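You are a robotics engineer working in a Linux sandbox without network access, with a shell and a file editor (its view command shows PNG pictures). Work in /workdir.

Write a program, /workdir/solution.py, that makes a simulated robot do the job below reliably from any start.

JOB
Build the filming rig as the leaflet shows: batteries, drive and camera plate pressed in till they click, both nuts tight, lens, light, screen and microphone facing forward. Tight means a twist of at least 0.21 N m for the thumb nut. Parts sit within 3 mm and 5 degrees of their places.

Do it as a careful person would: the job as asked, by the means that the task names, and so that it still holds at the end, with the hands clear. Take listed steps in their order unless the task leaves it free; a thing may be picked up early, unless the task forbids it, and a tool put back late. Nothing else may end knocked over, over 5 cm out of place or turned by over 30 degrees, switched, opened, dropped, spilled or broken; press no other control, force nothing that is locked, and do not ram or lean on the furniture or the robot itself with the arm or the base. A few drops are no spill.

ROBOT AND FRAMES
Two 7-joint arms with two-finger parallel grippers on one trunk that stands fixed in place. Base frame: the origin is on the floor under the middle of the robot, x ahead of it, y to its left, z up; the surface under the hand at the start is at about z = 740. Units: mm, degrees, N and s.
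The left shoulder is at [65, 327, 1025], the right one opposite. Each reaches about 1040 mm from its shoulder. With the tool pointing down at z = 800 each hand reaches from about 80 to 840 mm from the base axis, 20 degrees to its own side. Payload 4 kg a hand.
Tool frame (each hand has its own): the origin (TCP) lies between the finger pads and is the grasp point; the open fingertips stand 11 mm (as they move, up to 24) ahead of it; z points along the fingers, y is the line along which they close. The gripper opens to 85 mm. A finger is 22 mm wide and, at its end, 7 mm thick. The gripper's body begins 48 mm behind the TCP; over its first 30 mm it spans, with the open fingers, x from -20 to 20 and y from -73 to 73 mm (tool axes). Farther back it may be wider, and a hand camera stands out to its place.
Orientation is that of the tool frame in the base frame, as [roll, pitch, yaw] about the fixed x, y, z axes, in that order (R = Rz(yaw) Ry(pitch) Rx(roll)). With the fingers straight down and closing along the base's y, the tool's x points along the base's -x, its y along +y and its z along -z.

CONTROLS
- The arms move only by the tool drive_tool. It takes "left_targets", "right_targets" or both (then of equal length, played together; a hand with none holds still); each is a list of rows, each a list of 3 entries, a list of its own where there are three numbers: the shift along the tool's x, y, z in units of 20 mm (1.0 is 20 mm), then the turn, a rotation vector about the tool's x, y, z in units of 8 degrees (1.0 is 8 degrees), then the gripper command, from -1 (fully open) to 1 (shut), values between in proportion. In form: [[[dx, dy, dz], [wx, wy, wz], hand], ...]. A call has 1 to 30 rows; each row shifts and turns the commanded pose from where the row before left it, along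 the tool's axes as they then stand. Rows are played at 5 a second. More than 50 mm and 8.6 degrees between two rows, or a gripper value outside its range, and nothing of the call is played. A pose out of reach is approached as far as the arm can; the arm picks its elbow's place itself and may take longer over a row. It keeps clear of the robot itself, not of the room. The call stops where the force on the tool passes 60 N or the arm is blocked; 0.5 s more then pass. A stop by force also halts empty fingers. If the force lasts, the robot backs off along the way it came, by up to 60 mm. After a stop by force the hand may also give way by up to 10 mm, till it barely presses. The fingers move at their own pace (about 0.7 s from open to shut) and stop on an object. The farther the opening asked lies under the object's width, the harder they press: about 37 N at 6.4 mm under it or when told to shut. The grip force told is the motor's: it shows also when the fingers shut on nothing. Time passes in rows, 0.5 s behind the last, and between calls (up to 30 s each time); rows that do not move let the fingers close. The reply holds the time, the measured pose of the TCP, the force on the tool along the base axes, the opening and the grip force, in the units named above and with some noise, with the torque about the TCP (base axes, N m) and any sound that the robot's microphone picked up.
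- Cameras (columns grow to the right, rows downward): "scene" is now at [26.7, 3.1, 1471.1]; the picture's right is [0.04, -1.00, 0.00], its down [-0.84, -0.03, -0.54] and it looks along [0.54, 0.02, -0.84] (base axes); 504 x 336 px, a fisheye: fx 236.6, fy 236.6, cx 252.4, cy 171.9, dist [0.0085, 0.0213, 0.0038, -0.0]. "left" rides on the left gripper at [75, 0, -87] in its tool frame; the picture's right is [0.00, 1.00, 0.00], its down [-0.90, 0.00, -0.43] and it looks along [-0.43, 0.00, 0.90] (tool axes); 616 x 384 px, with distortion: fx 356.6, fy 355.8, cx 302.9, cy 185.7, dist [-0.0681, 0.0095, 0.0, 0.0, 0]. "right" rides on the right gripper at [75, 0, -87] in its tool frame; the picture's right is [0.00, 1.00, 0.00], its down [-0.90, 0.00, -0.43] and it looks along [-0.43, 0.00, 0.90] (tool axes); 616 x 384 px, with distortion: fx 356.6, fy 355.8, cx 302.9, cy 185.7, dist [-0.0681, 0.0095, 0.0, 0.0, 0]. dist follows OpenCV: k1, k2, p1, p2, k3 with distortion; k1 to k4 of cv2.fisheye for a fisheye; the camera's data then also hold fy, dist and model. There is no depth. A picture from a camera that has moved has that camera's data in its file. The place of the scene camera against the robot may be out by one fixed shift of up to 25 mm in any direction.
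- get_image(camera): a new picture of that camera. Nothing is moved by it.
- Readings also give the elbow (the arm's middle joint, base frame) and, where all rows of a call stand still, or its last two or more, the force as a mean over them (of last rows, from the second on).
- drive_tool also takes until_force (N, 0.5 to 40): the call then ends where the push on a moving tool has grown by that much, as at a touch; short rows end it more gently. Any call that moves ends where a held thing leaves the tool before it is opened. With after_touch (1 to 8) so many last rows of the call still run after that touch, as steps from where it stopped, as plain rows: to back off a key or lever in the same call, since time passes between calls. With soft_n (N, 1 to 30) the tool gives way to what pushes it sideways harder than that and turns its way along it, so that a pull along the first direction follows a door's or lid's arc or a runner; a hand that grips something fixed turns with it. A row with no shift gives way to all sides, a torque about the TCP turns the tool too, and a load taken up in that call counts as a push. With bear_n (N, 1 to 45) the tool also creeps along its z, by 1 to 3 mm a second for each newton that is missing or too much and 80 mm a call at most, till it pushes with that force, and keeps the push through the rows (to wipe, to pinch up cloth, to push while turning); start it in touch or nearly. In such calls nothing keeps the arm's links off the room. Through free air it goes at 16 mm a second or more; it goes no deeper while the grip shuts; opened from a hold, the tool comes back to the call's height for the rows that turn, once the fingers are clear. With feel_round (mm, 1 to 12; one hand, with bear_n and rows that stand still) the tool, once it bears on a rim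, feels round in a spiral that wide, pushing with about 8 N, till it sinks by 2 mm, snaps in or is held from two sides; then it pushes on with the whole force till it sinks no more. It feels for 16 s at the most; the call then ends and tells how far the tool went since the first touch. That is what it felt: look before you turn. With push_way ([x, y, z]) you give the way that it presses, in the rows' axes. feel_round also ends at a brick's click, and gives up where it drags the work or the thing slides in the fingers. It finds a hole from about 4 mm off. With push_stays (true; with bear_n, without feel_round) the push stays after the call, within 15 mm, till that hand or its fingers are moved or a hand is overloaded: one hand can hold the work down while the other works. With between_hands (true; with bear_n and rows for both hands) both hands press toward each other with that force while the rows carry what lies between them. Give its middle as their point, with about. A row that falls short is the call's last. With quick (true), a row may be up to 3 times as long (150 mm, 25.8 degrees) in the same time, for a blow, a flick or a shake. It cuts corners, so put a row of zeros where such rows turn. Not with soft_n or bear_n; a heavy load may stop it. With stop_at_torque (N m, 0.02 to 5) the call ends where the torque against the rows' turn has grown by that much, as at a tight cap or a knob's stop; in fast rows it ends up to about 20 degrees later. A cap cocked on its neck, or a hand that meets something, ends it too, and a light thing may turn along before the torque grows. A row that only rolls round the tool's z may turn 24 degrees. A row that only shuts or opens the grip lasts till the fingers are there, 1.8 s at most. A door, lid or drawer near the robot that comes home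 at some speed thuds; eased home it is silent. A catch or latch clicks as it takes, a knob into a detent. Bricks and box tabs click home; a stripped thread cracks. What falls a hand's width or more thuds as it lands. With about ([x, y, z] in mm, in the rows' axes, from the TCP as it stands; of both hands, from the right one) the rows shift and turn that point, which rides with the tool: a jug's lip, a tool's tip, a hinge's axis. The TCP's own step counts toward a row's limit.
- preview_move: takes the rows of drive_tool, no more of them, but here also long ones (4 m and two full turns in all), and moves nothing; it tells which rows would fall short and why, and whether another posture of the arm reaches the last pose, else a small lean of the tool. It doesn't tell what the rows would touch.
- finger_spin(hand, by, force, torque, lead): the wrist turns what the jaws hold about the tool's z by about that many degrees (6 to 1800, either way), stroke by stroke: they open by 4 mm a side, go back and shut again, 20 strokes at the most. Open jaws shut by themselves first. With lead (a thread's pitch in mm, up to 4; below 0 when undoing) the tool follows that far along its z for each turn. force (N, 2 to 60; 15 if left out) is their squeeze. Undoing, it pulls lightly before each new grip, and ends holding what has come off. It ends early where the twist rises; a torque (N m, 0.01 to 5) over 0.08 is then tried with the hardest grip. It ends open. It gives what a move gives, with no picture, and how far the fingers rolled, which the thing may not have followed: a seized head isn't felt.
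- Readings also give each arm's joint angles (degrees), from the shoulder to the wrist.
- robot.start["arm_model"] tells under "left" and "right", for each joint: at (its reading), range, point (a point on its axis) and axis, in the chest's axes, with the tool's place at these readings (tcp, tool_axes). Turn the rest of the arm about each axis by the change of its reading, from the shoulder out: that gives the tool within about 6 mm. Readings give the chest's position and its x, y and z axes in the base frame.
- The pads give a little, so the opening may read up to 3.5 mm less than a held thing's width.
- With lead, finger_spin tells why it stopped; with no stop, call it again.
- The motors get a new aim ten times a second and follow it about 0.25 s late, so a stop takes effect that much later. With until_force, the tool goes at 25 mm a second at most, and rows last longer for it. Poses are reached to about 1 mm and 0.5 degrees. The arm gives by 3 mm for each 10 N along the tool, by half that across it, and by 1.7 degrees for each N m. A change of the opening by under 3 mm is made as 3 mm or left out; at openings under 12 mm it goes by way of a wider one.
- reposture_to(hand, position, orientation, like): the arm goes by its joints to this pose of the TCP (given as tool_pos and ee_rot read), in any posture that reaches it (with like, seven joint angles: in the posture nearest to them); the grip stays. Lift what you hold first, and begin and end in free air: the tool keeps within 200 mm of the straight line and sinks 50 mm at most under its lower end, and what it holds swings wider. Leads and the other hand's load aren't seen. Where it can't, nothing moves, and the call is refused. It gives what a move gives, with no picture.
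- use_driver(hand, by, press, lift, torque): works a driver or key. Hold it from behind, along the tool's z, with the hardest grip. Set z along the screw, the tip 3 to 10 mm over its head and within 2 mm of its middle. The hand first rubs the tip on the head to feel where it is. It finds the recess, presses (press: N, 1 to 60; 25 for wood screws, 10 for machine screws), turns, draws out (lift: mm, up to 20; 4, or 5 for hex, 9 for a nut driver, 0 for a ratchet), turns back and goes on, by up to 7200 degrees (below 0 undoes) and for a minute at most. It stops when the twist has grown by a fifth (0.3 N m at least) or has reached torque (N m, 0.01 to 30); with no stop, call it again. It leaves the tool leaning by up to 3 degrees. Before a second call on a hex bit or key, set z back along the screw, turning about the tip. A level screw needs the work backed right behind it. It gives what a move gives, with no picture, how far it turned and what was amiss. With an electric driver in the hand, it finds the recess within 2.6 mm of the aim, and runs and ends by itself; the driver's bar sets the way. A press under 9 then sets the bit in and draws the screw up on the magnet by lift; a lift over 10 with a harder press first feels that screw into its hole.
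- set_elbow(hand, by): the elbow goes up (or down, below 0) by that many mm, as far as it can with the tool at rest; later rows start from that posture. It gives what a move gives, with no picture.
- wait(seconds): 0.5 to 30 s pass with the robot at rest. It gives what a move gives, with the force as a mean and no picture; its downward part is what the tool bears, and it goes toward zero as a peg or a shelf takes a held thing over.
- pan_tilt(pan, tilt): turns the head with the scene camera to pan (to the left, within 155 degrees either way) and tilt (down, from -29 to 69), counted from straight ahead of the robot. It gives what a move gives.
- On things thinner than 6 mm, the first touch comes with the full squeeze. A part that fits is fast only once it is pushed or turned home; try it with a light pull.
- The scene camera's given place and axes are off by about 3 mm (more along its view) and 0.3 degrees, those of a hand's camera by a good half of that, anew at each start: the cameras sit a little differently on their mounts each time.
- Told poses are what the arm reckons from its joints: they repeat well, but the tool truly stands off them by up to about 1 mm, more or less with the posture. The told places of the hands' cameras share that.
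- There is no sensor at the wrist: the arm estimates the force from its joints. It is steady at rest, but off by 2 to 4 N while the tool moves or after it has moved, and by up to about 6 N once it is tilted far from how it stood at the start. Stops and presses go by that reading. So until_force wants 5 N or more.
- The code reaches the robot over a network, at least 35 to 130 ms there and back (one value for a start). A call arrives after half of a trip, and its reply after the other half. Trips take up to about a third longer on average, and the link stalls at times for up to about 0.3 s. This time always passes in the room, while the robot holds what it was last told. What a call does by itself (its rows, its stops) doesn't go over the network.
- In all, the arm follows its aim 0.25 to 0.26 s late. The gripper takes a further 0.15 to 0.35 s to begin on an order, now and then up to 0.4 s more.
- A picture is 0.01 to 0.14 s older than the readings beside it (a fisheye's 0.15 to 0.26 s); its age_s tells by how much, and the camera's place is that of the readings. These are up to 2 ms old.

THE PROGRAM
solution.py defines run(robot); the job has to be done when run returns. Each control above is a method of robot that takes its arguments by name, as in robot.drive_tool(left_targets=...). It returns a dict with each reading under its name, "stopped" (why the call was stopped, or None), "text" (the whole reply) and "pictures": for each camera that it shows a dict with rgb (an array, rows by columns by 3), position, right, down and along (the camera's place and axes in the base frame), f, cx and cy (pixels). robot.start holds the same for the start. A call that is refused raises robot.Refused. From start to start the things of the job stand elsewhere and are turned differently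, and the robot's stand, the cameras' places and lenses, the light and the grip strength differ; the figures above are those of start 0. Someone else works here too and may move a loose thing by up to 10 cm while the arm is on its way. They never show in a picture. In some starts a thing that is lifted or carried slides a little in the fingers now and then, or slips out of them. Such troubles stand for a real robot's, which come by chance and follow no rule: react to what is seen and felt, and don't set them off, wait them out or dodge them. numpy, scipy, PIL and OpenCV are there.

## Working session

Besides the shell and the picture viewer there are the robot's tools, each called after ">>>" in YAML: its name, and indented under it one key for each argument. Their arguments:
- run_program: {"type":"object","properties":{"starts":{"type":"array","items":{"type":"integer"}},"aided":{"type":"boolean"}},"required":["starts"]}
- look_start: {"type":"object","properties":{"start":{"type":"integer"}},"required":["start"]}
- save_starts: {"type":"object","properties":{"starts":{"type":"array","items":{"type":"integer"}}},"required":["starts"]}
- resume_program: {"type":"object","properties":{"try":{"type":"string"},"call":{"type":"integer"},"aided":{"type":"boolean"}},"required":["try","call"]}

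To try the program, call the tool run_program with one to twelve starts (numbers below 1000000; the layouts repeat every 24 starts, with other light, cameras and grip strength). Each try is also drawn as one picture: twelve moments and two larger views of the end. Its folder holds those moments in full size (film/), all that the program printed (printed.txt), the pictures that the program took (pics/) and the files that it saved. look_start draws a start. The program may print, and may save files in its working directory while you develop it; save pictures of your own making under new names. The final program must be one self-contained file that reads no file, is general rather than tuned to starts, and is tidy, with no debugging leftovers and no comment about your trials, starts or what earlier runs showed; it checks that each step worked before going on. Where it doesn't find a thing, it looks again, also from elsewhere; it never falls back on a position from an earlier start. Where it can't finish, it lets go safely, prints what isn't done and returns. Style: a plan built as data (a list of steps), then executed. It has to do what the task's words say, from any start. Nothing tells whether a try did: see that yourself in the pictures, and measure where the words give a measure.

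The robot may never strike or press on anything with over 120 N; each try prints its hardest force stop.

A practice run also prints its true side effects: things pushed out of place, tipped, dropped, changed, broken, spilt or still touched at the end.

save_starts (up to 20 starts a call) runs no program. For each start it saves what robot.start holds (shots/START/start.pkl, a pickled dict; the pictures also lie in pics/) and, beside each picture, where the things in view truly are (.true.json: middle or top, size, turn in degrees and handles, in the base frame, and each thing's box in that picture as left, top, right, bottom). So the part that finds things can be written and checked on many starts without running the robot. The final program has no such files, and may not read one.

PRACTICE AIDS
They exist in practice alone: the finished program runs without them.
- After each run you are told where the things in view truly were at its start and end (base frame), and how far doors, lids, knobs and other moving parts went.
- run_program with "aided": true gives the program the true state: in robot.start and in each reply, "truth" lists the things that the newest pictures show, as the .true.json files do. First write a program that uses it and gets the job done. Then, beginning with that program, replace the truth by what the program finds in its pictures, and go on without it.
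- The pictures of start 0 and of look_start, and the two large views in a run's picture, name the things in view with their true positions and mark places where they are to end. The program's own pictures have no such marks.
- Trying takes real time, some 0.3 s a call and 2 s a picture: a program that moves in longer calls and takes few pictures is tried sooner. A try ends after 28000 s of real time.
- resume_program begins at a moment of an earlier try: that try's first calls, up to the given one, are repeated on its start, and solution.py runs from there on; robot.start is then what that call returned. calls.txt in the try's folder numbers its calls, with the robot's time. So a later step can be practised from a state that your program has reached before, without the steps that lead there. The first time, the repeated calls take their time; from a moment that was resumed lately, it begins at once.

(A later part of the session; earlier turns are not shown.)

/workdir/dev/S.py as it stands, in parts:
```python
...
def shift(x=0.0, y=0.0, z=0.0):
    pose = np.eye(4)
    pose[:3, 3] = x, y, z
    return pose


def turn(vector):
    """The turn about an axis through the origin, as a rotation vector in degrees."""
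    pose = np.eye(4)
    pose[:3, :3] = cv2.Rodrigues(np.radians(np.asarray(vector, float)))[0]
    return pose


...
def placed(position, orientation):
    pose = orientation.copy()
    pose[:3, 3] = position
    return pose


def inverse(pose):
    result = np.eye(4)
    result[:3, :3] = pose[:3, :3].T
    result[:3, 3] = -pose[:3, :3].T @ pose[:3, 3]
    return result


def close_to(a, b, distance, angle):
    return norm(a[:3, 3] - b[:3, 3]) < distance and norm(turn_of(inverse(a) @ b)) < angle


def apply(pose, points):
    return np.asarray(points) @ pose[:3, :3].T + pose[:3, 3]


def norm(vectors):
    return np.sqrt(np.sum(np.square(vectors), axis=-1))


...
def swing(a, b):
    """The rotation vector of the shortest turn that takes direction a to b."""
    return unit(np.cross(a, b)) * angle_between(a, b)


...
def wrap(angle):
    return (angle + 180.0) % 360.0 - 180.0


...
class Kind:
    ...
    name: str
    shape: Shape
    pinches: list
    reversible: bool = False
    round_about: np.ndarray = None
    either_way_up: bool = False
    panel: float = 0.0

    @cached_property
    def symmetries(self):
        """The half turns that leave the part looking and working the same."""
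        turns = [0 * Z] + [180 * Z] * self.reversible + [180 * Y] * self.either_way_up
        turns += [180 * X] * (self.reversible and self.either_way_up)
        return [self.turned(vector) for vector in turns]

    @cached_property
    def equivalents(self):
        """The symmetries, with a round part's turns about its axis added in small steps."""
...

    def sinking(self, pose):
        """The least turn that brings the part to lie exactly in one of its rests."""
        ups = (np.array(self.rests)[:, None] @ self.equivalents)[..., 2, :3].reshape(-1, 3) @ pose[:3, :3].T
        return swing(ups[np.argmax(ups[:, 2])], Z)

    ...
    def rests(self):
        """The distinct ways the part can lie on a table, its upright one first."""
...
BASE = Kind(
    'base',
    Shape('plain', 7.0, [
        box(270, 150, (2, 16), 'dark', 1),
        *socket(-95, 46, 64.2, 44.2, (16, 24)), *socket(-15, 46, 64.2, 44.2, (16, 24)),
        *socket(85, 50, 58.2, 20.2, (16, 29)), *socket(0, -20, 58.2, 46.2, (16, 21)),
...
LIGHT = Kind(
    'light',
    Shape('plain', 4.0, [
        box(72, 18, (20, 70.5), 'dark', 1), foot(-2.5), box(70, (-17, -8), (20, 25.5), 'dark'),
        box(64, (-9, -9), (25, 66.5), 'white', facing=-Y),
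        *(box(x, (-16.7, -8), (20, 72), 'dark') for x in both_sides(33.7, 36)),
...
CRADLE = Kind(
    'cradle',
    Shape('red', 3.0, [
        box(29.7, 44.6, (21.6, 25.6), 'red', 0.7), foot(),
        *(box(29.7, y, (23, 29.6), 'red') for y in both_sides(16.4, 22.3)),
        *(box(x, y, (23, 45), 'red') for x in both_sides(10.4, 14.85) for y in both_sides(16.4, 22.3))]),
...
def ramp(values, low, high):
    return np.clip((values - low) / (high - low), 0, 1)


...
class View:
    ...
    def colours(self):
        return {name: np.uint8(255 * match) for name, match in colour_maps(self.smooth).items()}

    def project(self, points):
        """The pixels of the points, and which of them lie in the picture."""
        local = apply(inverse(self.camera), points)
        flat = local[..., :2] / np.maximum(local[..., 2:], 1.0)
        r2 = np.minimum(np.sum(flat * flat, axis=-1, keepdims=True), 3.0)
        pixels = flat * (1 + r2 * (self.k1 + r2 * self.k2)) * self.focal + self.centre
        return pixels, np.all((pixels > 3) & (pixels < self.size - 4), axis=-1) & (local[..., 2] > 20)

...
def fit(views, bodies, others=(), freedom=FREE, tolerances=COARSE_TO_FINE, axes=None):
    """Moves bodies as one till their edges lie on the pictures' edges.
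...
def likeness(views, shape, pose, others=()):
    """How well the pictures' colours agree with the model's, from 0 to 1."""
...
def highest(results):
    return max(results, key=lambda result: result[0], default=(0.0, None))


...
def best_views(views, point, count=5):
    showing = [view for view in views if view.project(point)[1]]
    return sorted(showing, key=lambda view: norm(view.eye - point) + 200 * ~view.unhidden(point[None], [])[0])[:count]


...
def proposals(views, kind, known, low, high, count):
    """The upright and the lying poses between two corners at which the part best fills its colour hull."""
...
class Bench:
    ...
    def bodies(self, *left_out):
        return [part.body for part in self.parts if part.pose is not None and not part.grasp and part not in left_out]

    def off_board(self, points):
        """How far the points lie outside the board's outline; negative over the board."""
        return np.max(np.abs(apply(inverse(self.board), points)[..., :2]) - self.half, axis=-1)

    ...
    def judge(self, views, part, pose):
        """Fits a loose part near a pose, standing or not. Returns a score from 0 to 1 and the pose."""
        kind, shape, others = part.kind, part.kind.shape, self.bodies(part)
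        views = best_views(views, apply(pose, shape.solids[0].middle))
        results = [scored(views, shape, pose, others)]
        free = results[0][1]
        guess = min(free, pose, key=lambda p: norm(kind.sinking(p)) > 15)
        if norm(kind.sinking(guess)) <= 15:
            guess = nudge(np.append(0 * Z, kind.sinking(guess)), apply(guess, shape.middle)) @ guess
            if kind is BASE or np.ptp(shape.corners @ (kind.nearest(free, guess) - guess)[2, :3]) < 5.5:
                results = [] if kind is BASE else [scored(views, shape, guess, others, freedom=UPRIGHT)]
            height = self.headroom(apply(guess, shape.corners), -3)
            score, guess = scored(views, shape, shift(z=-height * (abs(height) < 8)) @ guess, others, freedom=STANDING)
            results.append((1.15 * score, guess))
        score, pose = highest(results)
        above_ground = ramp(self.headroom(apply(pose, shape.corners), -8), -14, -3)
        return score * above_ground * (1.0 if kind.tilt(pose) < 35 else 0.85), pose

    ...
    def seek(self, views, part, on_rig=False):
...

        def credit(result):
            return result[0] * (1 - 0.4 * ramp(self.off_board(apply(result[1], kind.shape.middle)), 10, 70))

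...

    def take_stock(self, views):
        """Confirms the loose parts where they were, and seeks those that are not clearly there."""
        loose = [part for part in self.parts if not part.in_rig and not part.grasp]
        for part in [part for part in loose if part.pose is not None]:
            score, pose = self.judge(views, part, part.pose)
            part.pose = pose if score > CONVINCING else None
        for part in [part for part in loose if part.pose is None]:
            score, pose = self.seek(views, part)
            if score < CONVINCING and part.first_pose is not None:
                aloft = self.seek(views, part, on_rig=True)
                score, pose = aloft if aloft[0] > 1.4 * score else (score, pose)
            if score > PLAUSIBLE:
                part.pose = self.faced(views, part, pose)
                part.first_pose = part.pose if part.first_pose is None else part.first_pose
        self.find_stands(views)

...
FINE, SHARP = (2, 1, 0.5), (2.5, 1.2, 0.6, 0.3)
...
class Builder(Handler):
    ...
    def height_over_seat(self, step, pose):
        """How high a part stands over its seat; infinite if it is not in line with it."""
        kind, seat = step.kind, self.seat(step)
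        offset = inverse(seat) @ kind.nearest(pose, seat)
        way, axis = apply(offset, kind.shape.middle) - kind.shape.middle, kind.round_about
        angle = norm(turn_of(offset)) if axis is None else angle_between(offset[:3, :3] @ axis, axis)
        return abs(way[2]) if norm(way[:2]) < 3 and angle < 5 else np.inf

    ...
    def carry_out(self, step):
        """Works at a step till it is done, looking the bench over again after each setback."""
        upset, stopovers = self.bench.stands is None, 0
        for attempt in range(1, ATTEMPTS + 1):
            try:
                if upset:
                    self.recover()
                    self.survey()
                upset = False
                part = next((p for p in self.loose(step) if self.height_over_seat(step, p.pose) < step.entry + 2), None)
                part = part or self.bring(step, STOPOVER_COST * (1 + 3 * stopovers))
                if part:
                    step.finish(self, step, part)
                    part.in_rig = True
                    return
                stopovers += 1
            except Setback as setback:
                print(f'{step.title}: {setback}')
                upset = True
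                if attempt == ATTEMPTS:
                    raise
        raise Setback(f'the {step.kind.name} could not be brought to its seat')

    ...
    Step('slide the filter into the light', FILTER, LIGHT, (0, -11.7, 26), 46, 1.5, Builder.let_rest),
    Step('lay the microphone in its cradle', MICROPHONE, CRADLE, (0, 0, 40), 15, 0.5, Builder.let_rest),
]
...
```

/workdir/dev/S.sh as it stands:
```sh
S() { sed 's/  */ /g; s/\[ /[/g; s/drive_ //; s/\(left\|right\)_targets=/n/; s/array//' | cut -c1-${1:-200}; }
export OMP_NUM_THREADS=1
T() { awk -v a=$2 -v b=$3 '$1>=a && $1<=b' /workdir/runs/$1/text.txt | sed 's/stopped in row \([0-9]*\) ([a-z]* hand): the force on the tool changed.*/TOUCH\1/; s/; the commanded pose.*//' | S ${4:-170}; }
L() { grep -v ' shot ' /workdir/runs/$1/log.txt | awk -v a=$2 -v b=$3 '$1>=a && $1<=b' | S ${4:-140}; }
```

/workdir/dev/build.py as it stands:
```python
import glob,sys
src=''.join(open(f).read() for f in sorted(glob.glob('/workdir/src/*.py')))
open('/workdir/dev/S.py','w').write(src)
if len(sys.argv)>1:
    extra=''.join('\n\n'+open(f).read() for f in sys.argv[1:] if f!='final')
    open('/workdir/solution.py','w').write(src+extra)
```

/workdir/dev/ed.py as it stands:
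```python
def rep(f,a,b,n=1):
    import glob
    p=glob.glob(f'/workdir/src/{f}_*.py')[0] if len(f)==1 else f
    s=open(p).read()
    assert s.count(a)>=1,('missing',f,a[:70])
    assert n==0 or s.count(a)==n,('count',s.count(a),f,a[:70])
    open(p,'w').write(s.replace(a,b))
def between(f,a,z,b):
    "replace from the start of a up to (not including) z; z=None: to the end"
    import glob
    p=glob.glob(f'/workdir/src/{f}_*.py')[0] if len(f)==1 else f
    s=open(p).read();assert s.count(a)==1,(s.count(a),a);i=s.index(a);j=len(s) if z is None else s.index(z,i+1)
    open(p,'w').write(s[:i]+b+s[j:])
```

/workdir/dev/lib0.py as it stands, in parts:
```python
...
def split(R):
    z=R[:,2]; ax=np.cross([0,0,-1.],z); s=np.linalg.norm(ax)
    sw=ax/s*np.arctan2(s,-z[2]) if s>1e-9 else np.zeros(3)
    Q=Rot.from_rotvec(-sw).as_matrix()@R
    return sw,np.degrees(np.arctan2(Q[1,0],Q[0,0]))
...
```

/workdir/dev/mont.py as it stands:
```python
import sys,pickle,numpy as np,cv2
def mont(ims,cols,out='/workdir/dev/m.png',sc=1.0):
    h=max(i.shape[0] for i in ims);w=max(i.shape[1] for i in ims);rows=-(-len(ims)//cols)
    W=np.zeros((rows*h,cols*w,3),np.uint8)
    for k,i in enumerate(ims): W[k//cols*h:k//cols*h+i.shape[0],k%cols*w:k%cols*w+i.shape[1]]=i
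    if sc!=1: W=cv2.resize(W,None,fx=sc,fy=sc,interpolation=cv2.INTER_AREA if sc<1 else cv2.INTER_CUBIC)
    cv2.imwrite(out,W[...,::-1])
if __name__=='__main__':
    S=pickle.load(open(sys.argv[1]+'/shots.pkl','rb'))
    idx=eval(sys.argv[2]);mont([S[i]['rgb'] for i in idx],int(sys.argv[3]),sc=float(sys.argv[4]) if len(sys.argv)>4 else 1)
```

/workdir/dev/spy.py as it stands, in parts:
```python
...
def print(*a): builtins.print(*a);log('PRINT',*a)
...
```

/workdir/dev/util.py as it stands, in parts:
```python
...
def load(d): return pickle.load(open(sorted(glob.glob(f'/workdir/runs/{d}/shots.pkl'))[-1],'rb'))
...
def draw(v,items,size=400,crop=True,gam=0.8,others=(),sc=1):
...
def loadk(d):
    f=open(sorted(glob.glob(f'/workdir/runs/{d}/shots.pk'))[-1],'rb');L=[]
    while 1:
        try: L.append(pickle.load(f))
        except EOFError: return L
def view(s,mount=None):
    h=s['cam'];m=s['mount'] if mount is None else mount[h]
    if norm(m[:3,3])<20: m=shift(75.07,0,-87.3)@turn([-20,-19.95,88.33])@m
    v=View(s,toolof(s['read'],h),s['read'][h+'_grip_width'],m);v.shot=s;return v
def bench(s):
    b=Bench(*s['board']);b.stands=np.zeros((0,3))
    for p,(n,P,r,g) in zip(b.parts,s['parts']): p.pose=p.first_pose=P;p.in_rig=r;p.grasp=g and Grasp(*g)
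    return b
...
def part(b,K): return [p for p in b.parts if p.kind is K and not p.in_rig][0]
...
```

```bash
cd /workdir/dev; . ./S.sh; grep -i 'light' ../runs/015_start63/log.txt | S 150 | sed -n 6,36p; L 015_start64 1239 1423 150 | grep -v 'seek\|judge [^m]\|board'
```

```text
520 1106s PRINT stand the light in its shoe: dropped
564 1161s seek light 0.26 (([688.2, -393.1, 784. ]), 91) err [0.2 -1.1 0. ] yaw 112.5 tilt 90.7/90 6s
564 1161s seek light 0.26 (([688.2, -393.1, 784. ]), 91) err [0.2 -1.1 0. ] yaw 112.5 tilt 90.7/90 27s
564 1161s plan light 6 inf None None 0.1s
564 1161s plan light 232 inf None None 0.1s
564 1161s PRINT stand the light in its shoe: the light lies where it cannot be gripped
607 1248s seek light 0.37 (([870.4, -651.3, 774.3]), 11) err [182.4 -259.3 -9.7] yaw -82.4 tilt 11.2/90 6s
607 1248s plan light 6 inf None None 0.1s
607 1248s plan light 232 197.1 right (72, 15, 30, 37, 148, 85.0) 0.1s
624 1297s judge light 0.23 [875.7 -651. 773.6] 9 
624 1297s PRINT stand the light in its shoe: the light is not where it was
668 1352s seek light 0.36 (([693.8, -411.3, 783.9]), 90) err [5.8 -19.3 -0.1] yaw -107.7 tilt 90.1/90 7s
668 1352s plan light 6 inf None None 0.1s
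668 1352s plan light 232 245.0 right (np.float64(50.5), 70, 90, 15, 8, np.float64(66.5)) 0.1s
679 1391s judge light 0.35 [693.9 -411. 784.3] 90 err [5.9 -19. 0.3] yaw -45.6 tilt 90.2/90
689 1404s held light 0.81 0.81 [0.1 -0. -0. ] [-0. -0.1 0. ] err [-1. -20.2 0.3] yaw 49.0 tilt 90.0/90
692 1412s plan light 6 139.6 right (18, 22.0, 30, 60, 76, 34) 0.0s
707 1441s judge light 0.17 [636.3 -489.9 783.6] 90 err [0.3 -19.9 -0.4] yaw 123.4 tilt 89.9/90
707 1441s PRINT stand the light in its shoe: the light is not where it was
751 1496s seek light 0.31 (([635.9, -471.8, 784.5]), 90) err [-0.1 -1.8 0.5] yaw -174.4 tilt 90.0/90 6s
751 1496s seek light 0.24 (([638.7, -490.4, 784.9]), 91) err [2.7 -20.4 0.9] yaw 166.6 tilt 91.4/90 24s
751 1496s plan light 6 188.1 right (18, 22.0, 30, 60, 124, 34) 0.0s
765 1551s judge light 0.15 [636.1 -471.5 784.3] 90 err [0.1 -1.5 0.3] yaw -46.2 tilt 90.2/90
765 1551s PRINT stand the light in its shoe: the light is not where it was
809 1615s seek light 0.35 (([873.5, -658.9, 776.1]), 13) err [237.5 -188.9 -7.9] yaw 94.2 tilt 12.7/90 5s
809 1615s seek light 0.24 (([636.3, -471.2, 784.4]), 90) err [0.3 -1.2 0.4] yaw 37.6 tilt 90.2/90 23s
809 1615s plan light 6 inf None None 0.1s
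809 1615s plan light 232 203.6 right (72, 15, 45, 44, 128, 85.0) 0.1s
826 1671s judge light 0.43 [875.3 -653.5 775.7] 0 
826 1671s FAILED stand the light in its shoe Setback('the light could not be brought to its seat')
937 1818s seek light 0.41 (([636. , -471.9, 783.6]), 90) err [-0. -1.9 -0.4] yaw -76.4 tilt 89.6/90 7s
1239 2499s rig 0.59 [535.6 -89.6 747.2] -90.05 err [-0.4 0.4 -0.5] yaw -0.0 tilt 0.0/0
1239 2499s rig 0.58 [535.6 -89.6 747.5] -90.05 err [-0.4 0.4 -0.2] yaw -0.0 tilt 0.0/0
1239 2499s rig 0.2 [533.8 -89.5 747.5] 89.43 err [-2.2 0.5 -0.2] yaw 179.4 tilt 0.0/0
1239 2499s plan microphone 6 40.9 right (24, 0.0, 180, 0, 25, 33) 0.1s
1247 2538s judge microphone 0.6 [559.1 -340.5 760.8] 0 err [-0.9 0.5 -0.2] yaw -2.2 tilt 0.0/52
1257 2552s rig 0.61 [535.5 -89.7 747.2] -90.12 err [-0.5 0.3 -0.5] yaw -0.1 tilt 0.0/0
1257 2552s held microphone 0.69 0.71 [0.1 0.1 -0.1] [-0. 0.2 0.1] err [-1.1 -0.1 0.1] yaw -1.3 tilt 0.1/52
1260 2556s rig 0.59 [535.3 -90. 747.2] -90.15 err [-0.7 0. -0.5] yaw -0.1 tilt 0.0/0
1260 2556s held microphone 0.7 0.71 [-0. -0. 0.] [0. -0. -0.1] err [-1.1 -0.6 0.7] yaw -2.2 tilt 0.6/52
1262 2560s lower True 0.0 [0.2 0.4 0.1]
1270 2568s rig 0.56 [535.2 -89.9 747.2] -90.08 err [-0.8 0.1 -0.5] yaw -0.1 tilt 0.0/0
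1270 2568s fit let_rest>inspect microphone 0.48 [0.4 -3.6 1.6] [1.6 -0. -0. ] err [0.2 0.1 1.9] yaw 6.0 tilt 1.2/45
1270 2568s fit let_rest>inspect microphone 0.47 [0.9 -3.7 1.6] [1.6 -0. 0.2] err [0.3 0.1 2. ] yaw 6.0 tilt 1.0/45
1270 2568s PRINT lay the microphone in its cradle: the microphone is not seen in its place
1313 2626s rig 0.55 [535.8 -89.9 747.2] -90.06 err [-0.2 0.1 -0.5] yaw -0.1 tilt 0.0/0
1313 2626s rig 0.54 [535.7 -89.9 747.6] -90.05 err [-0.3 0.1 -0.1] yaw -0.1 tilt 0.0/0
1313 2626s rig 0.17 [534.3 -90.2 747.6] 89.17 err [-1.7 -0.2 -0.1] yaw 179.2 tilt 0.0/0
1313 2626s plan microphone 6 49.4 right (24, 0.0, 180, 5, 34, 40) 0.4s
1321 2665s judge microphone 0.59 [512. -150.1 913.7] 6 err [0. -0.1 1.7] yaw 5.7 tilt 6.4/45
1330 2677s rig 0.61 [535.4 -90. 747.2] -90.14 err [-0.6 -0. -0.5] yaw -0.1 tilt 0.0/0
1330 2677s held microphone 0.74 0.76 [0. 0.1 0. ] [-0. 0.1 0.1] err [0.7 0.3 1.8] yaw -1.3 tilt 0.0/45
1333 2680s rig 0.59 [535.2 -89.7 747.2] -90.09 err [-0.8 0.3 -0.5] yaw -0.1 tilt 0.0/0
1333 2680s held microphone 0.75 0.75 [0. -0. -0.] [0. -0. -0.] err [0. 0.7 1.6] yaw -1.2 tilt 0.3/45
1336 2685s lower True 0.0 [-0.2 -0.4 1.4]
1344 2692s rig 0.56 [535.3 -89.9 747.2] -90.08 err [-0.7 0.1 -0.5] yaw -0.1 tilt 0.0/0
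1344 2692s fit let_rest>inspect microphone 0.51 [0.2 -3.5 0.6] [1.6 -0. 0. ] err [0.5 0.3 1. ] yaw 4.0 tilt 1.2/45
1344 2692s fit let_rest>inspect microphone 0.51 [0.1 -3.1 -0.3] [1.3 0. -0.2] err [0.6 0.3 1.4] yaw 4.0 tilt 1.0/45
1344 2692s PRINT lay the microphone in its cradle: the microphone is not seen in its place
1387 2753s rig 0.5 [535.8 -89.9 747.2] -90.15 err [-0.2 0.1 -0.5] yaw -0.1 tilt 0.0/0
1387 2753s rig 0.5 [535.7 -89.9 747.7] -90.15 err [-0.3 0.1 0. ] yaw -0.2 tilt 0.0/0
1387 2753s rig 0.18 [533.5 -89.7 747.7] 90.2 err [-2.5 0.3 0. ] yaw -179.8 tilt 0.0/0
1387 2753s plan microphone 6 47.2 right (24, 0.0, 180, 4, 32, 40) 0.4s
1395 2790s judge microphone 0.54 [512.3 -149.6 912.8] 0 err [0.3 0.4 0.8] yaw 4.1 tilt 0.0/45
1404 2801s rig 0.58 [535.5 -90.2 747.7] -90.04 err [-0.5 -0.2 0. ] yaw -0.0 tilt 0.0/0
1404 2801s held microphone 0.74 0.74 [0. 0. -0.] [-0. 0. 0.1] err [0. 0.2 0.8] yaw 2.9 tilt 0.6/44
1407 2804s rig 0.61 [535.4 -89.9 747.7] -90.06 err [-0.6 0.1 0. ] yaw -0.1 tilt 0.0/0
1407 2804s held microphone 0.76 0.76 [0. -0. -0.] [0. 0. -0.1] err [0.6 -0.5 1.3] yaw 3.0 tilt 0.6/45
1411 2810s lower True 0.0 [-0.2 0.1 0.5]
1419 2818s rig 0.58 [535.5 -89.8 747.7] -90.06 err [-0.5 0.2 0. ] yaw -0.1 tilt 0.0/0
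1419 2818s fit let_rest>inspect microphone 0.56 [-0.3 0.7 -0.2] [-0.2 -0. 0.4] err [0.1 0.1 0.6] yaw 0.4 tilt 0.6/45
1419 2818s fit let_rest>inspect microphone 0.56 [-0.1 1.1 -0.6] [0.1 -0. -0. ] err [0.1 0.1 0.7] yaw 0.5 tilt 0.6/45
1423 2824s END 3352 cpu 511
```

```bash
cd /workdir/dev; . ./S.sh; T 015_start64 1258 1268 ; T 015_start64 1333 1340; grep -h 'inspect microphone' ../runs/01[135]*/log.txt | S | awk 'NR%2==1'; cat > t3.py <<'E'
from util import *
A=loadk('015_start64');ims=[]
for s in A:
    if s['n'] in (1260,1333,1407) or 'inspect' in s['where'] and s['n']>1260:
        b=bench(s);v=view(s);c=[p for p in b.parts if p.kind is CRADLE][0]
        print(s['n'],[(t['name'][-6:],t['centre'],t['yaw'],t['tilt']) for t in s['truth'] if 'micro' in t['name']],apply(c.pose,CRADLE.shape.middle))
        p=v.project(np.array([516,-150,910.]))[0];k=norm(v.eye-[516,-150,910])/150;o=200-k*p
        ims.append(cv2.warpAffine(v.rgb,np.array([[k,0,o[0]],[0,k,o[1]]]),(400,400),flags=cv2.INTER_CUBIC))
mont(ims,3)
E
python3 t3.py
```

```text
1258 2554.7 insert>come_down r n3 [515. -149.4 959.8] [-179.7 0.2 -0.3] F [0.6 -0.7 1.1] w 24.8 [20 28 0 84 0 66 -21] 2
1259 2555.6 insert>check_approach>look>look r n1 [515.4 -149.7 958.3] [-179.8 0.3 -0.3] F [0. 0.1 1.1] w 24.8 [20 28 0 84 0 66 -21] 1
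1261 2557.4 insert>settle r n1 [515.4 -149.6 946.8] [-179.8 0.3 -0.3] F [0.2 -1. 1.1] w 24.8 [20 29 0 85 0 64 -21] 1
1262 2560.2 insert>lower r n10 until_force=7.0 [515.5 -149.1 924. ] [-179.8 0.3 -0.3] F [0.4 -0.3 2.5] w 24.8 [20 30 0 88 0 61 -21] TOUCH10
1263 2561.7 let_rest>let_go>set_opening r n2 [515.6 -149.1 924. ] [-179.8 0.3 -0.3] F [0.6 -0.1 2.1] w 34.0 [20 30 0 88 0 61 -21] 2
1264 2563.0 let_rest>inspect r n3 [514.4 -149.4 983.9] [-179.8 0.3 -0.3] F [1.4 1.1 1.1] w 34.0 [20 27 0 82 0 70 -21] 1
1265 2564.4 let_rest>inspect>set_opening r n2 [514.5 -149.4 983.8] [-179.8 0.3 -0.3] F [1.2 1. 1.1] w 45.1 [20 27 0 82 0 70 -21] 1
1266 2565.3 let_rest>inspect>look>look r n1 [514.5 -149.4 983.8] [-179.8 0.3 -0.3] F [1.3 1.1 1.2] w 45.1 [20 27 0 82 0 70 -21] 0
1268 2566.9 let_rest>inspect>look_over>fly_over r n4 [514.6 -218.8 1030.5] [-179.8 0.1 -0.2] F [1.5 0.8 1.9] w 45.1 [13 22 0 80 0 76 -13] 1
1334 2681.4 insert>settle r n1 [514.7 -149.7 946.8] [-179.9 0.8 -0.2] F [0.8 0.3 0.7] w 24.4 [20 29 -1 85 0 65 -22] 1
1335 2682.3 insert>settle r n1 [515.4 -149.1 946.6] [179.8 0.8 0.1] F [0.6 0.4 1.2] w 24.4 [20 30 -1 85 0 65 -22] 1
1336 2685.0 insert>lower r n10 until_force=7.0 [515. -149.7 925.2] [179.8 0.8 0.1] F [0.7 -0.3 3.5] w 24.4 [20 31 -1 87 0 62 -22] TOUCH10
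1337 2686.5 let_rest>let_go>set_opening r n2 [515. -149.7 925.2] [179.8 0.8 0.1] F [0.9 -0.2 2.8] w 33.1 [20 31 -1 87 0 62 -22] 2
1338 2687.7 let_rest>inspect r n3 [515.2 -149.6 985.1] [179.9 0.7 0.1] F [1. 1. 1.4] w 33.1 [20 27 -1 81 0 71 -22] 1
1339 2689.0 let_rest>inspect>set_opening r n2 [515.3 -149.5 985.6] [179.8 0.7 0.1] F [1. 0.8 1.5] w 45.1 [20 27 -1 81 0 71 -22] 1
1340 2689.8 let_rest>inspect>look>look r n1 [515.3 -149.5 985.6] [179.8 0.7 0.1] F [1. 0.8 1.4] w 45.1 [20 27 -1 81 0 71 -22] 1
896 1895s fit let_rest>inspect microphone 0.59 [-0.5 1.1 0.1] [-0.2 0. 0.2] err [1.1 0.1 0.9] yaw 0.1 tilt 0.3/0
1195 2923s fit let_rest>inspect microphone 0.54 [-0.1 0.6 0.3] [-0.8 0. 0. ] err [1.7 1. 1.5] yaw -0.3 tilt 0.2/0
1066 2514s fit let_rest>inspect microphone 0.6 [0.2 0.3 0.5] [-0.3 -0. 0.1] err [-0.7 -0.4 2. ] yaw 0.4 tilt 0.3/0
1012 2101s fit let_rest>inspect microphone 0.56 [0.3 0.1 0.2] [0.2 -0. 0. ] err [0.6 -0.3 0.7] yaw 0.5 tilt 0.3/17
744 1538s fit let_rest>inspect microphone 0.57 [-0.2 -0.7 0.4] [0.6 0. 0.4] err [0.1 -0.1 0.6] yaw -0.1 tilt 0.2/0
1162 2305s fit let_rest>inspect microphone 0.57 [-0.7 1.4 0.7] [-0.2 0. 0. ] err [1.1 -0.3 1. ] yaw -0.1 tilt 0.4/22
1291 2628s fit let_rest>inspect microphone 0.48 [-0. 0.4 0.3] [-0.2 -0. -0.2] err [0.3 0.9 2.2] yaw -0.1 tilt 0.4/0
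1041 2026s fit let_rest>inspect microphone 0.57 [-0. 0.5 0.4] [-0.3 0. 0.1] err [0.5 0.4 1.5] yaw 0.5 tilt 0.3/68
1270 2568s fit let_rest>inspect microphone 0.48 [0.4 -3.6 1.6] [1.6 -0. -0. ] err [0.2 0.1 1.9] yaw 6.0 tilt 1.2/45
1344 2692s fit let_rest>inspect microphone 0.51 [0.2 -3.5 0.6] [1.6 -0. 0. ] err [0.5 0.3 1. ] yaw 4.0 tilt 1.2/45
1419 2818s fit let_rest>inspect microphone 0.56 [-0.3 0.7 -0.2] [-0.2 -0. 0.4] err [0.1 0.1 0.6] yaw 0.4 tilt 0.6/45
905 1744s fit let_rest>inspect microphone 0.5 [-0.6 0.9 0.6] [-0.6 -0. 0.7] err [0.3 -0.4 1.2] yaw -0.1 tilt 0.7/66
1260 [('cradle', [516.0, -149.0, 894.0], 90.0, 0), ('ophone', [517.0, -149.0, 946.0], -88.0, 52)] [ 515.21 -149.21  894.64]
1267 [('cradle', [514.0, -149.0, 895.0], 90.0, 6), ('ophone', [512.0, -150.0, 912.0], -96.0, 45)] [ 515.2  -149.49  894.73]
1270 [('cradle', [514.0, -149.0, 895.0], 90.0, 6), ('ophone', [512.0, -150.0, 912.0], -96.0, 45)] [ 515.2  -149.49  894.73]
1333 [('cradle', [516.0, -149.0, 894.0], 90.0, 0), ('ophone', [516.0, -150.0, 946.0], -89.0, 45)] [ 515.34 -149.51  894.73]
1341 [('cradle', [514.0, -149.0, 895.0], 90.0, 4), ('ophone', [512.0, -150.0, 912.0], -94.0, 45)] [ 515.27 -149.21  894.77]
1344 [('cradle', [514.0, -149.0, 895.0], 90.0, 4), ('ophone', [512.0, -150.0, 912.0], -94.0, 45)] [ 515.27 -149.21  894.77]
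1407 [('cradle', [516.0, -149.0, 894.0], 90.0, 0), ('ophone', [516.0, -149.0, 946.0], -93.0, 45)] [ 515.62 -149.75  895.27]
1416 [('cradle', [515.0, -149.0, 894.0], 90.0, 0), ('ophone', [517.0, -149.0, 912.0], -90.0, 45)] [ 515.61 -149.25  895.36]
1419 [('cradle', [515.0, -149.0, 894.0], 90.0, 0), ('ophone', [517.0, -149.0, 912.0], -90.0, 45)] [ 515.61 -149.25  895.36]
```

View /workdir/dev/m.png

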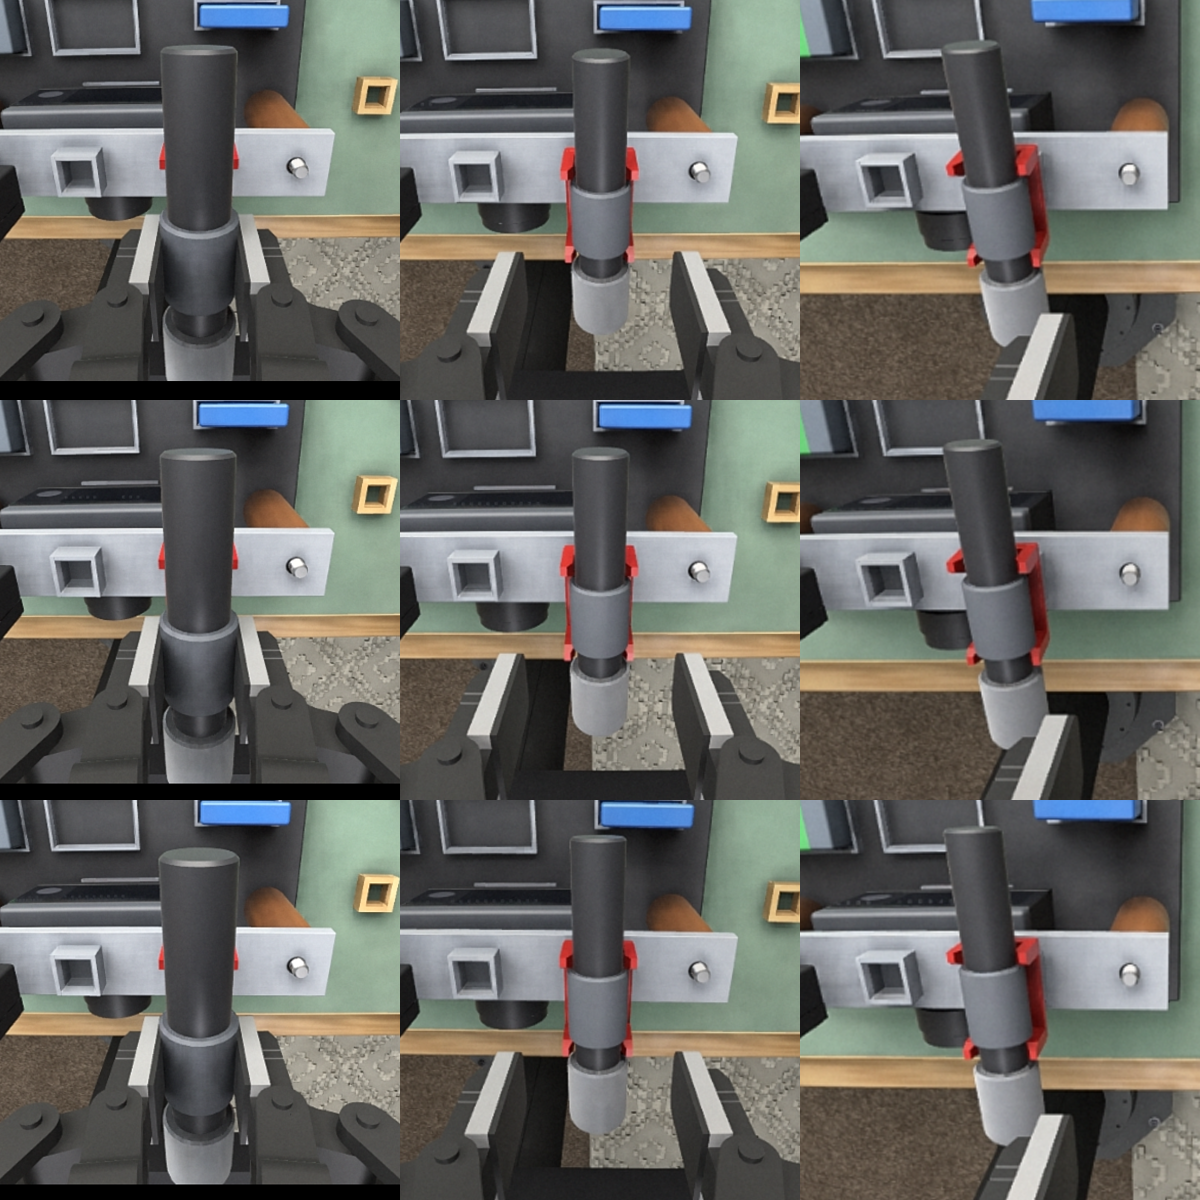

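```bash
cd /workdir/dev; . ./S.sh; cat > chk.py <<'E'
"judge runs by the last truth seen of each thing"
from util import *
for d in sorted(glob.glob('/workdir/runs/'+sys.argv[1])):
    try: T=pickle.load(open(d+'/end.pkl','rb'))
    except Exception: continue
    if not T: continue
    B=[t for t in T if t['name']=='rig base'][0];P=inverse(shift(*B['centre'])@turn(B['yaw']*Z));o=[]
    for t in T:
        if t['name'] in('video light','sound receiver','microphone cradle','warm filter','microphone','video camera') and t['centre'][2]>810:
            q=apply(P,t['centre']);o.append(f"{t['name'].split()[-1][:3]} {q[0]:.0f},{q[1]:.0f},{t['centre'][2]:.0f} y{wrap(t['yaw']-B['yaw']):.0f} t{t['tilt']}")
    print(d[-11:],' | '.join(o))
E
python3 chk.py '01[135]*'; grep -h 'fit.*inspect' ../runs/01[35]*/log.txt | python3 -c "
import sys,re,numpy as np,collections
D=collections.defaultdict(list)
for l in list(sys.stdin)[::2]:
    m=re.search(r'inspect ([a-z ]+) ([\d.]+) \[([^]]*)\]',l);v=np.array(m[3].split(),float);D[m[1]].append(round(float(np.hypot(*v[:2])),1))
for k,v in D.items(): print(k,sorted(v)[-8:],len(v))"
```

```text
011_start49 cam 1,-38,814 y1 t0
011_start50 cam -1,-38,814 y0 t0 | lig -60,-20,908 y-1 t0 | fil -60,-27,929 y179 t0 | rec 0,-20,900 y0 t0 | cra 60,-20,894 y0 t0 | mic 60,-19,912 y0 t0
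011_start52 cam 0,-38,815 y0 t0 | lig -61,-19,908 y1 t0 | fil -62,-26,929 y-179 t0 | rec -1,-19,900 y0 t0 | cra 59,-19,894 y0 t0 | mic 59,-19,912 y0 t0
011_start57 
011_start62 cam 1,-38,814 y0 t0 | lig -61,-20,908 y0 t0 | fil -61,-27,929 y-180 t0 | rec -0,-20,900 y0 t0 | cra 59,-20,894 y0 t0 | mic 59,-19,912 y0 t0
011_start70 cam -0,-37,814 y0 t0 | lig -59,-20,908 y0 t0 | fil -59,-27,929 y0 t0 | rec -0,-19,900 y1 t0 | cra 61,-20,894 y-180 t0
013_start49 cam 0,-37,814 y0 t0
013_start51 cam 0,-37,814 y1 t0
013_start57 cam -0,-37,814 y-1 t0 | lig -60,-20,908 y0 t0 | fil -60,-26,929 y-180 t0 | rec -1,-20,900 y-1 t0 | cra 60,-20,894 y179 t0 | mic 61,-19,912 y-1 t17
013_start59 cam 0,-39,814 y0 t0 | lig -60,-21,908 y0 t0 | fil -60,-27,929 y-180 t0 | rec 0,-20,900 y0 t0 | cra 61,-21,894 y-180 t0 | mic 60,-21,912 y0 t0
013_start61 
013_start70 cam -1,-37,814 y0 t0
015_start53 cam -0,-37,814 y-1 t0 | lig -61,-20,908 y-1 t0 | fil -60,-27,929 y-1 t0 | rec -1,-18,900 y0 t0 | cra 59,-19,894 y0 t0 | mic 59,-18,912 y0 t22
015_start54 cam -1,-37,814 y0 t0 | lig -61,-21,908 y0 t0 | fil -61,-28,929 y0 t0 | rec -1,-20,900 y-1 t0
015_start56 cam -1,-38,814 y-1 t0 | lig -61,-20,908 y-1 t0 | fil -62,-27,929 y179 t0 | cra 59,-19,894 y0 t0 | mic 59,-19,912 y0 t0
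015_start60 cam -2,-37,814 y0 t0 | lig -60,-20,908 y-1 t0 | fil -60,-27,929 y-1 t0 | rec -1,-20,900 y-1 t0 | cra 60,-20,894 y-1 t0 | mic 60,-20,912 y-1 t68
015_start63 cam 1,-39,815 y0 t0 | rec 1,-20,900 y-1 t0 | cra 61,-21,894 y-1 t0
015_start64 cam 0,-38,814 y0 t0 | lig -61,-21,908 y-2 t0 | fil -62,-28,929 y178 t0 | cra 59,-21,894 y-180 t0 | mic 59,-19,912 y0 t45
015_start65 cam 1,-37,815 y0 t0 | lig -61,-20,908 y0 t0 | fil -60,-27,929 y-180 t180 | rec -1,-20,900 y0 t0
015_start67 cam 1,-38,814 y0 t0 | lig -60,-21,908 y0 t0 | fil -60,-28,929 y-180 t0 | rec -1,-20,900 y0 t0 | cra 60,-21,894 y0 t0 | mic 59,-20,912 y0 t66
battery [0.4, 0.5, 0.5, 0.6, 0.6, 0.6, 0.8, 0.9] 19
drive [0.3, 0.3, 0.3, 0.3, 0.3, 0.4, 0.4, 0.4] 13
camera plate [0.6, 0.6, 0.7, 0.7, 0.7, 0.7, 0.8, 0.9] 13
camera [0.6, 0.7, 0.8, 0.9, 0.9, 1.1, 1.3, 1.3] 15
wooden grip [1.1, 1.1, 1.2, 1.2, 1.2, 1.3, 1.3, 1.3] 26
top bar [0.4, 0.4, 0.5, 0.6, 0.6, 0.6, 0.6, 0.8] 12
thumb nut [0.3, 0.3, 0.3, 0.3, 0.4, 0.4, 0.6, 0.7] 15
light [0.8, 0.8, 0.9, 1.3, 2.0, 2.3, 2.6, 2.7] 9
receiver [0.3, 0.4, 0.4, 0.4, 0.4, 0.4, 0.5, 0.7] 8
cradle [0.1, 0.1, 0.4, 0.5, 0.5, 0.5, 0.5, 0.6] 8
filter [0.4, 0.6, 0.6, 0.7, 0.9, 0.9, 2.5, 3.0] 11
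microphone [0.4, 0.5, 0.7, 0.8, 1.1, 1.6, 3.5, 3.6] 9
```

```bash
cd /workdir/dev; . ./S.sh; grep 'inspect \(light\|filter\)' ../runs/01[35]*/log.txt | sed 's/.*start//; s/.log.txt//; s/fit let_rest>inspect//' | S 130| awk 'NR%2==1'
```

```text
57:663 1488s light 0.59 [-0.3 -0.7 0.5] [-0.7 0.4 0.1] err [0.9 -0.3 0.7] yaw 0.6 tilt 0.8/0
57:920 1958s filter 0.61 [0. 0.1 -0. ] [-0.9 -0. 0.2] err [1.6 1. 0.7] yaw -0.1 tilt 1.9/0
59:614 1348s light 0.46 [-0.8 0.1 -0.2] [-0.3 0.8 0.3] err [1. -1.4 0.2] yaw 0.1 tilt 0.8/0
59:713 1492s filter 0.57 [0.3 -2.5 -0. ] [-1.9 -0.1 -0.3] err [1.5 0.4 0. ] yaw -0.2 tilt 2.3/0
53:827 1716s light 0.4 [0.3 2.3 1.4] [0.9 -0.2 -0.1] err [0.9 -0.5 0.8] yaw -0.4 tilt 1.6/0
53:1069 2140s filter 0.77 [0.2 -0. -0.3] [-1.2 0.2 -0.4] err [0.1 0.5 0.4] yaw 0.2 tilt 0.1/0
54:1026 2010s light 0.49 [-0.2 -0.1 1. ] [-1.5 -0.2 -0.1] err [-1.7 0.8 1.9] yaw -0.1 tilt 0.7/0
54:1632 3168s filter 0.01 [0.2 3. 1.2] [-1.5 -0.4 0. ] err [34.4 -211.4 152.7] yaw -5.0 tilt 2.2/0
54:1707 3295s filter 0.72 [0.3 0.5 -0.6] [-0.1 0. -0.1] err [-0.2 1. 0.7] yaw -0.1 tilt 0.3/0
56:695 1501s light 0.36 [0.6 2.6 0.5] [1.6 -0.6 -0.1] err [0.5 0.1 2.1] yaw 0.1 tilt 1.7/0
56:1197 2470s filter 0.6 [-0.1 0.6 -1.3] [0.1 0.1 -0.6] err [0.2 -0.8 -0.1] yaw 0.3 tilt 1.8/0
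60:577 1272s light 0.4 [-0.1 0.9 0.8] [0.8 0.1 0.1] err [-0. 0.8 1.2] yaw 0.4 tilt 1.0/0
60:932 1871s filter 0.6 [0.4 0.6 -2.5] [-0. -0.1 -0.2] err [0.4 0.2 -1.7] yaw 0.3 tilt 1.8/0
60:947 1888s filter 0.55 [-0. 0.9 -0.9] [-0.3 0. -0.3] err [0.7 0.4 -0. ] yaw 0.1 tilt 1.6/0
64:691 1490s light 0.46 [0.3 2. 1.2] [1.6 -0.5 -0.1] err [0.2 -0.6 0.8] yaw -0.3 tilt 1.7/0
64:1178 2419s filter 0.72 [-0.8 -0.3 -0.7] [-1.8 0.2 -1.7] err [-0.3 -0.4 -0.2] yaw -0.1 tilt 0.2/0
65:895 1923s light 0.39 [-0.4 2.6 0.4] [1.4 0.2 0.1] err [0.6 1.1 1.2] yaw 0.1 tilt 1.6/0
65:1562 3187s filter 0.46 [0.1 0.4 -1.6] [-0.8 0.4 -0.6] err [1. 0.3 -0.5] yaw -0.4 tilt 1.6/180
67:504 1152s light 0.31 [-0.5 1.2 0.8] [0.5 0.4 0.3] err [-0.1 0.4 1.2] yaw 0.2 tilt 0.9/0
67:812 1616s filter 0.7 [0.4 -0. -0.7] [-0.7 -0.1 -0.2] err [0.7 0.2 0.3] yaw -0.1 tilt 0.5/0
```

```bash
cd /workdir/dev; . ./S.sh; cat > e1.py <<'E'
from ed import *
between('c','    def sinking','    @cached_property\n    def rests','''    def settled(self, pose):
        """The nearest pose in which the part lies exactly in one of its rests."""
        ups = (np.array(self.rests)[:, None] @ self.equivalents)[..., 2, :3].reshape(-1, 3) @ pose[:3, :3].T
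        flat = turn(swing(ups[np.argmax(ups[:, 2])], Z)) @ pose
        return placed(apply(pose, self.shape.middle), flat) @ shift(*-self.shape.middle)

''')
between('e','        guess = min(free, pose','            if kind is BASE or','''        guess = next((kind.settled(p) for p in (free, pose) if close_to(kind.settled(p), p, np.inf, 15)), None)
        if guess is not None:
''')
between('e','        def credit(result)','    def take_stock','''        def weighed(test, poses):
            results = (test(views, part, pose) for pose in poses)
            return [(score * (1 - 0.4 * ramp(self.off_board(apply(pose, kind.shape.middle)), 10, 70)), pose)
                    for score, pose in results]

        def likeliest(count):
            best = sorted(found, key=lambda result: -result[0])[:count]
            return [pose for score, pose in best if score >= 0.5 * best[0][0]]

        found = weighed(self.judge, proposals(views, kind, known, low, high, 6))
        found += weighed(self.judge, [pose @ flip for pose in likeliest(5) for flip in kind.flips])
        found = weighed(self.refine, likeliest(4))
        found += weighed(self.refine, [pose @ flip for pose in likeliest(1) for flip in kind.flips])
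        return highest(found)

''')
rep('i','''                    part.in_rig = True
''','''                    part.pose, part.in_rig = part.kind.settled(part.pose), True
''')
rep('i','norm(way[:2]) < 3 and angle < 5','norm(way[:2]) < 2.5 and angle < 5')
rep('i','CRADLE, (0, 0, 40), 15','CRADLE, (0, 0.6, 40), 15')
E
python3 e1.py; python3 build.py spy.py; cat > t3.py <<'E'
from util import *
A=loadk('015_start63');K=LIGHT;ims=[]
S=[s for s in A if 752<s['n']<=765];b=bench(S[-1]);p=part(b,K);V=[view(s) for s in S]
P=K.settled(p.pose);V+=best_views([view(s) for s in A if 707<s['n']<=752],P[:3,3],1)
m,sup=fit(V,[(K.shape,P)],b.bodies(p),tolerances=FINE);P=m@P;print(sup,likeness(V,K.shape,P,b.bodies(p)),apply(P,K.shape.middle))
ims+=[draw(v,[(K.shape,P)],300,others=b.bodies(p),gam=.6) for v in V]
for v in V:
    v.rgb=np.dstack([v.colours[c] for c in('plain','dark','white')]);ims.append(draw(v,[(K.shape,P)],300))
mont(ims,len(V))
E
python3 t3.py
```

```text
0.41269735705085087 0.43213741695025115 [ 636.09 -471.54  784.33]
```

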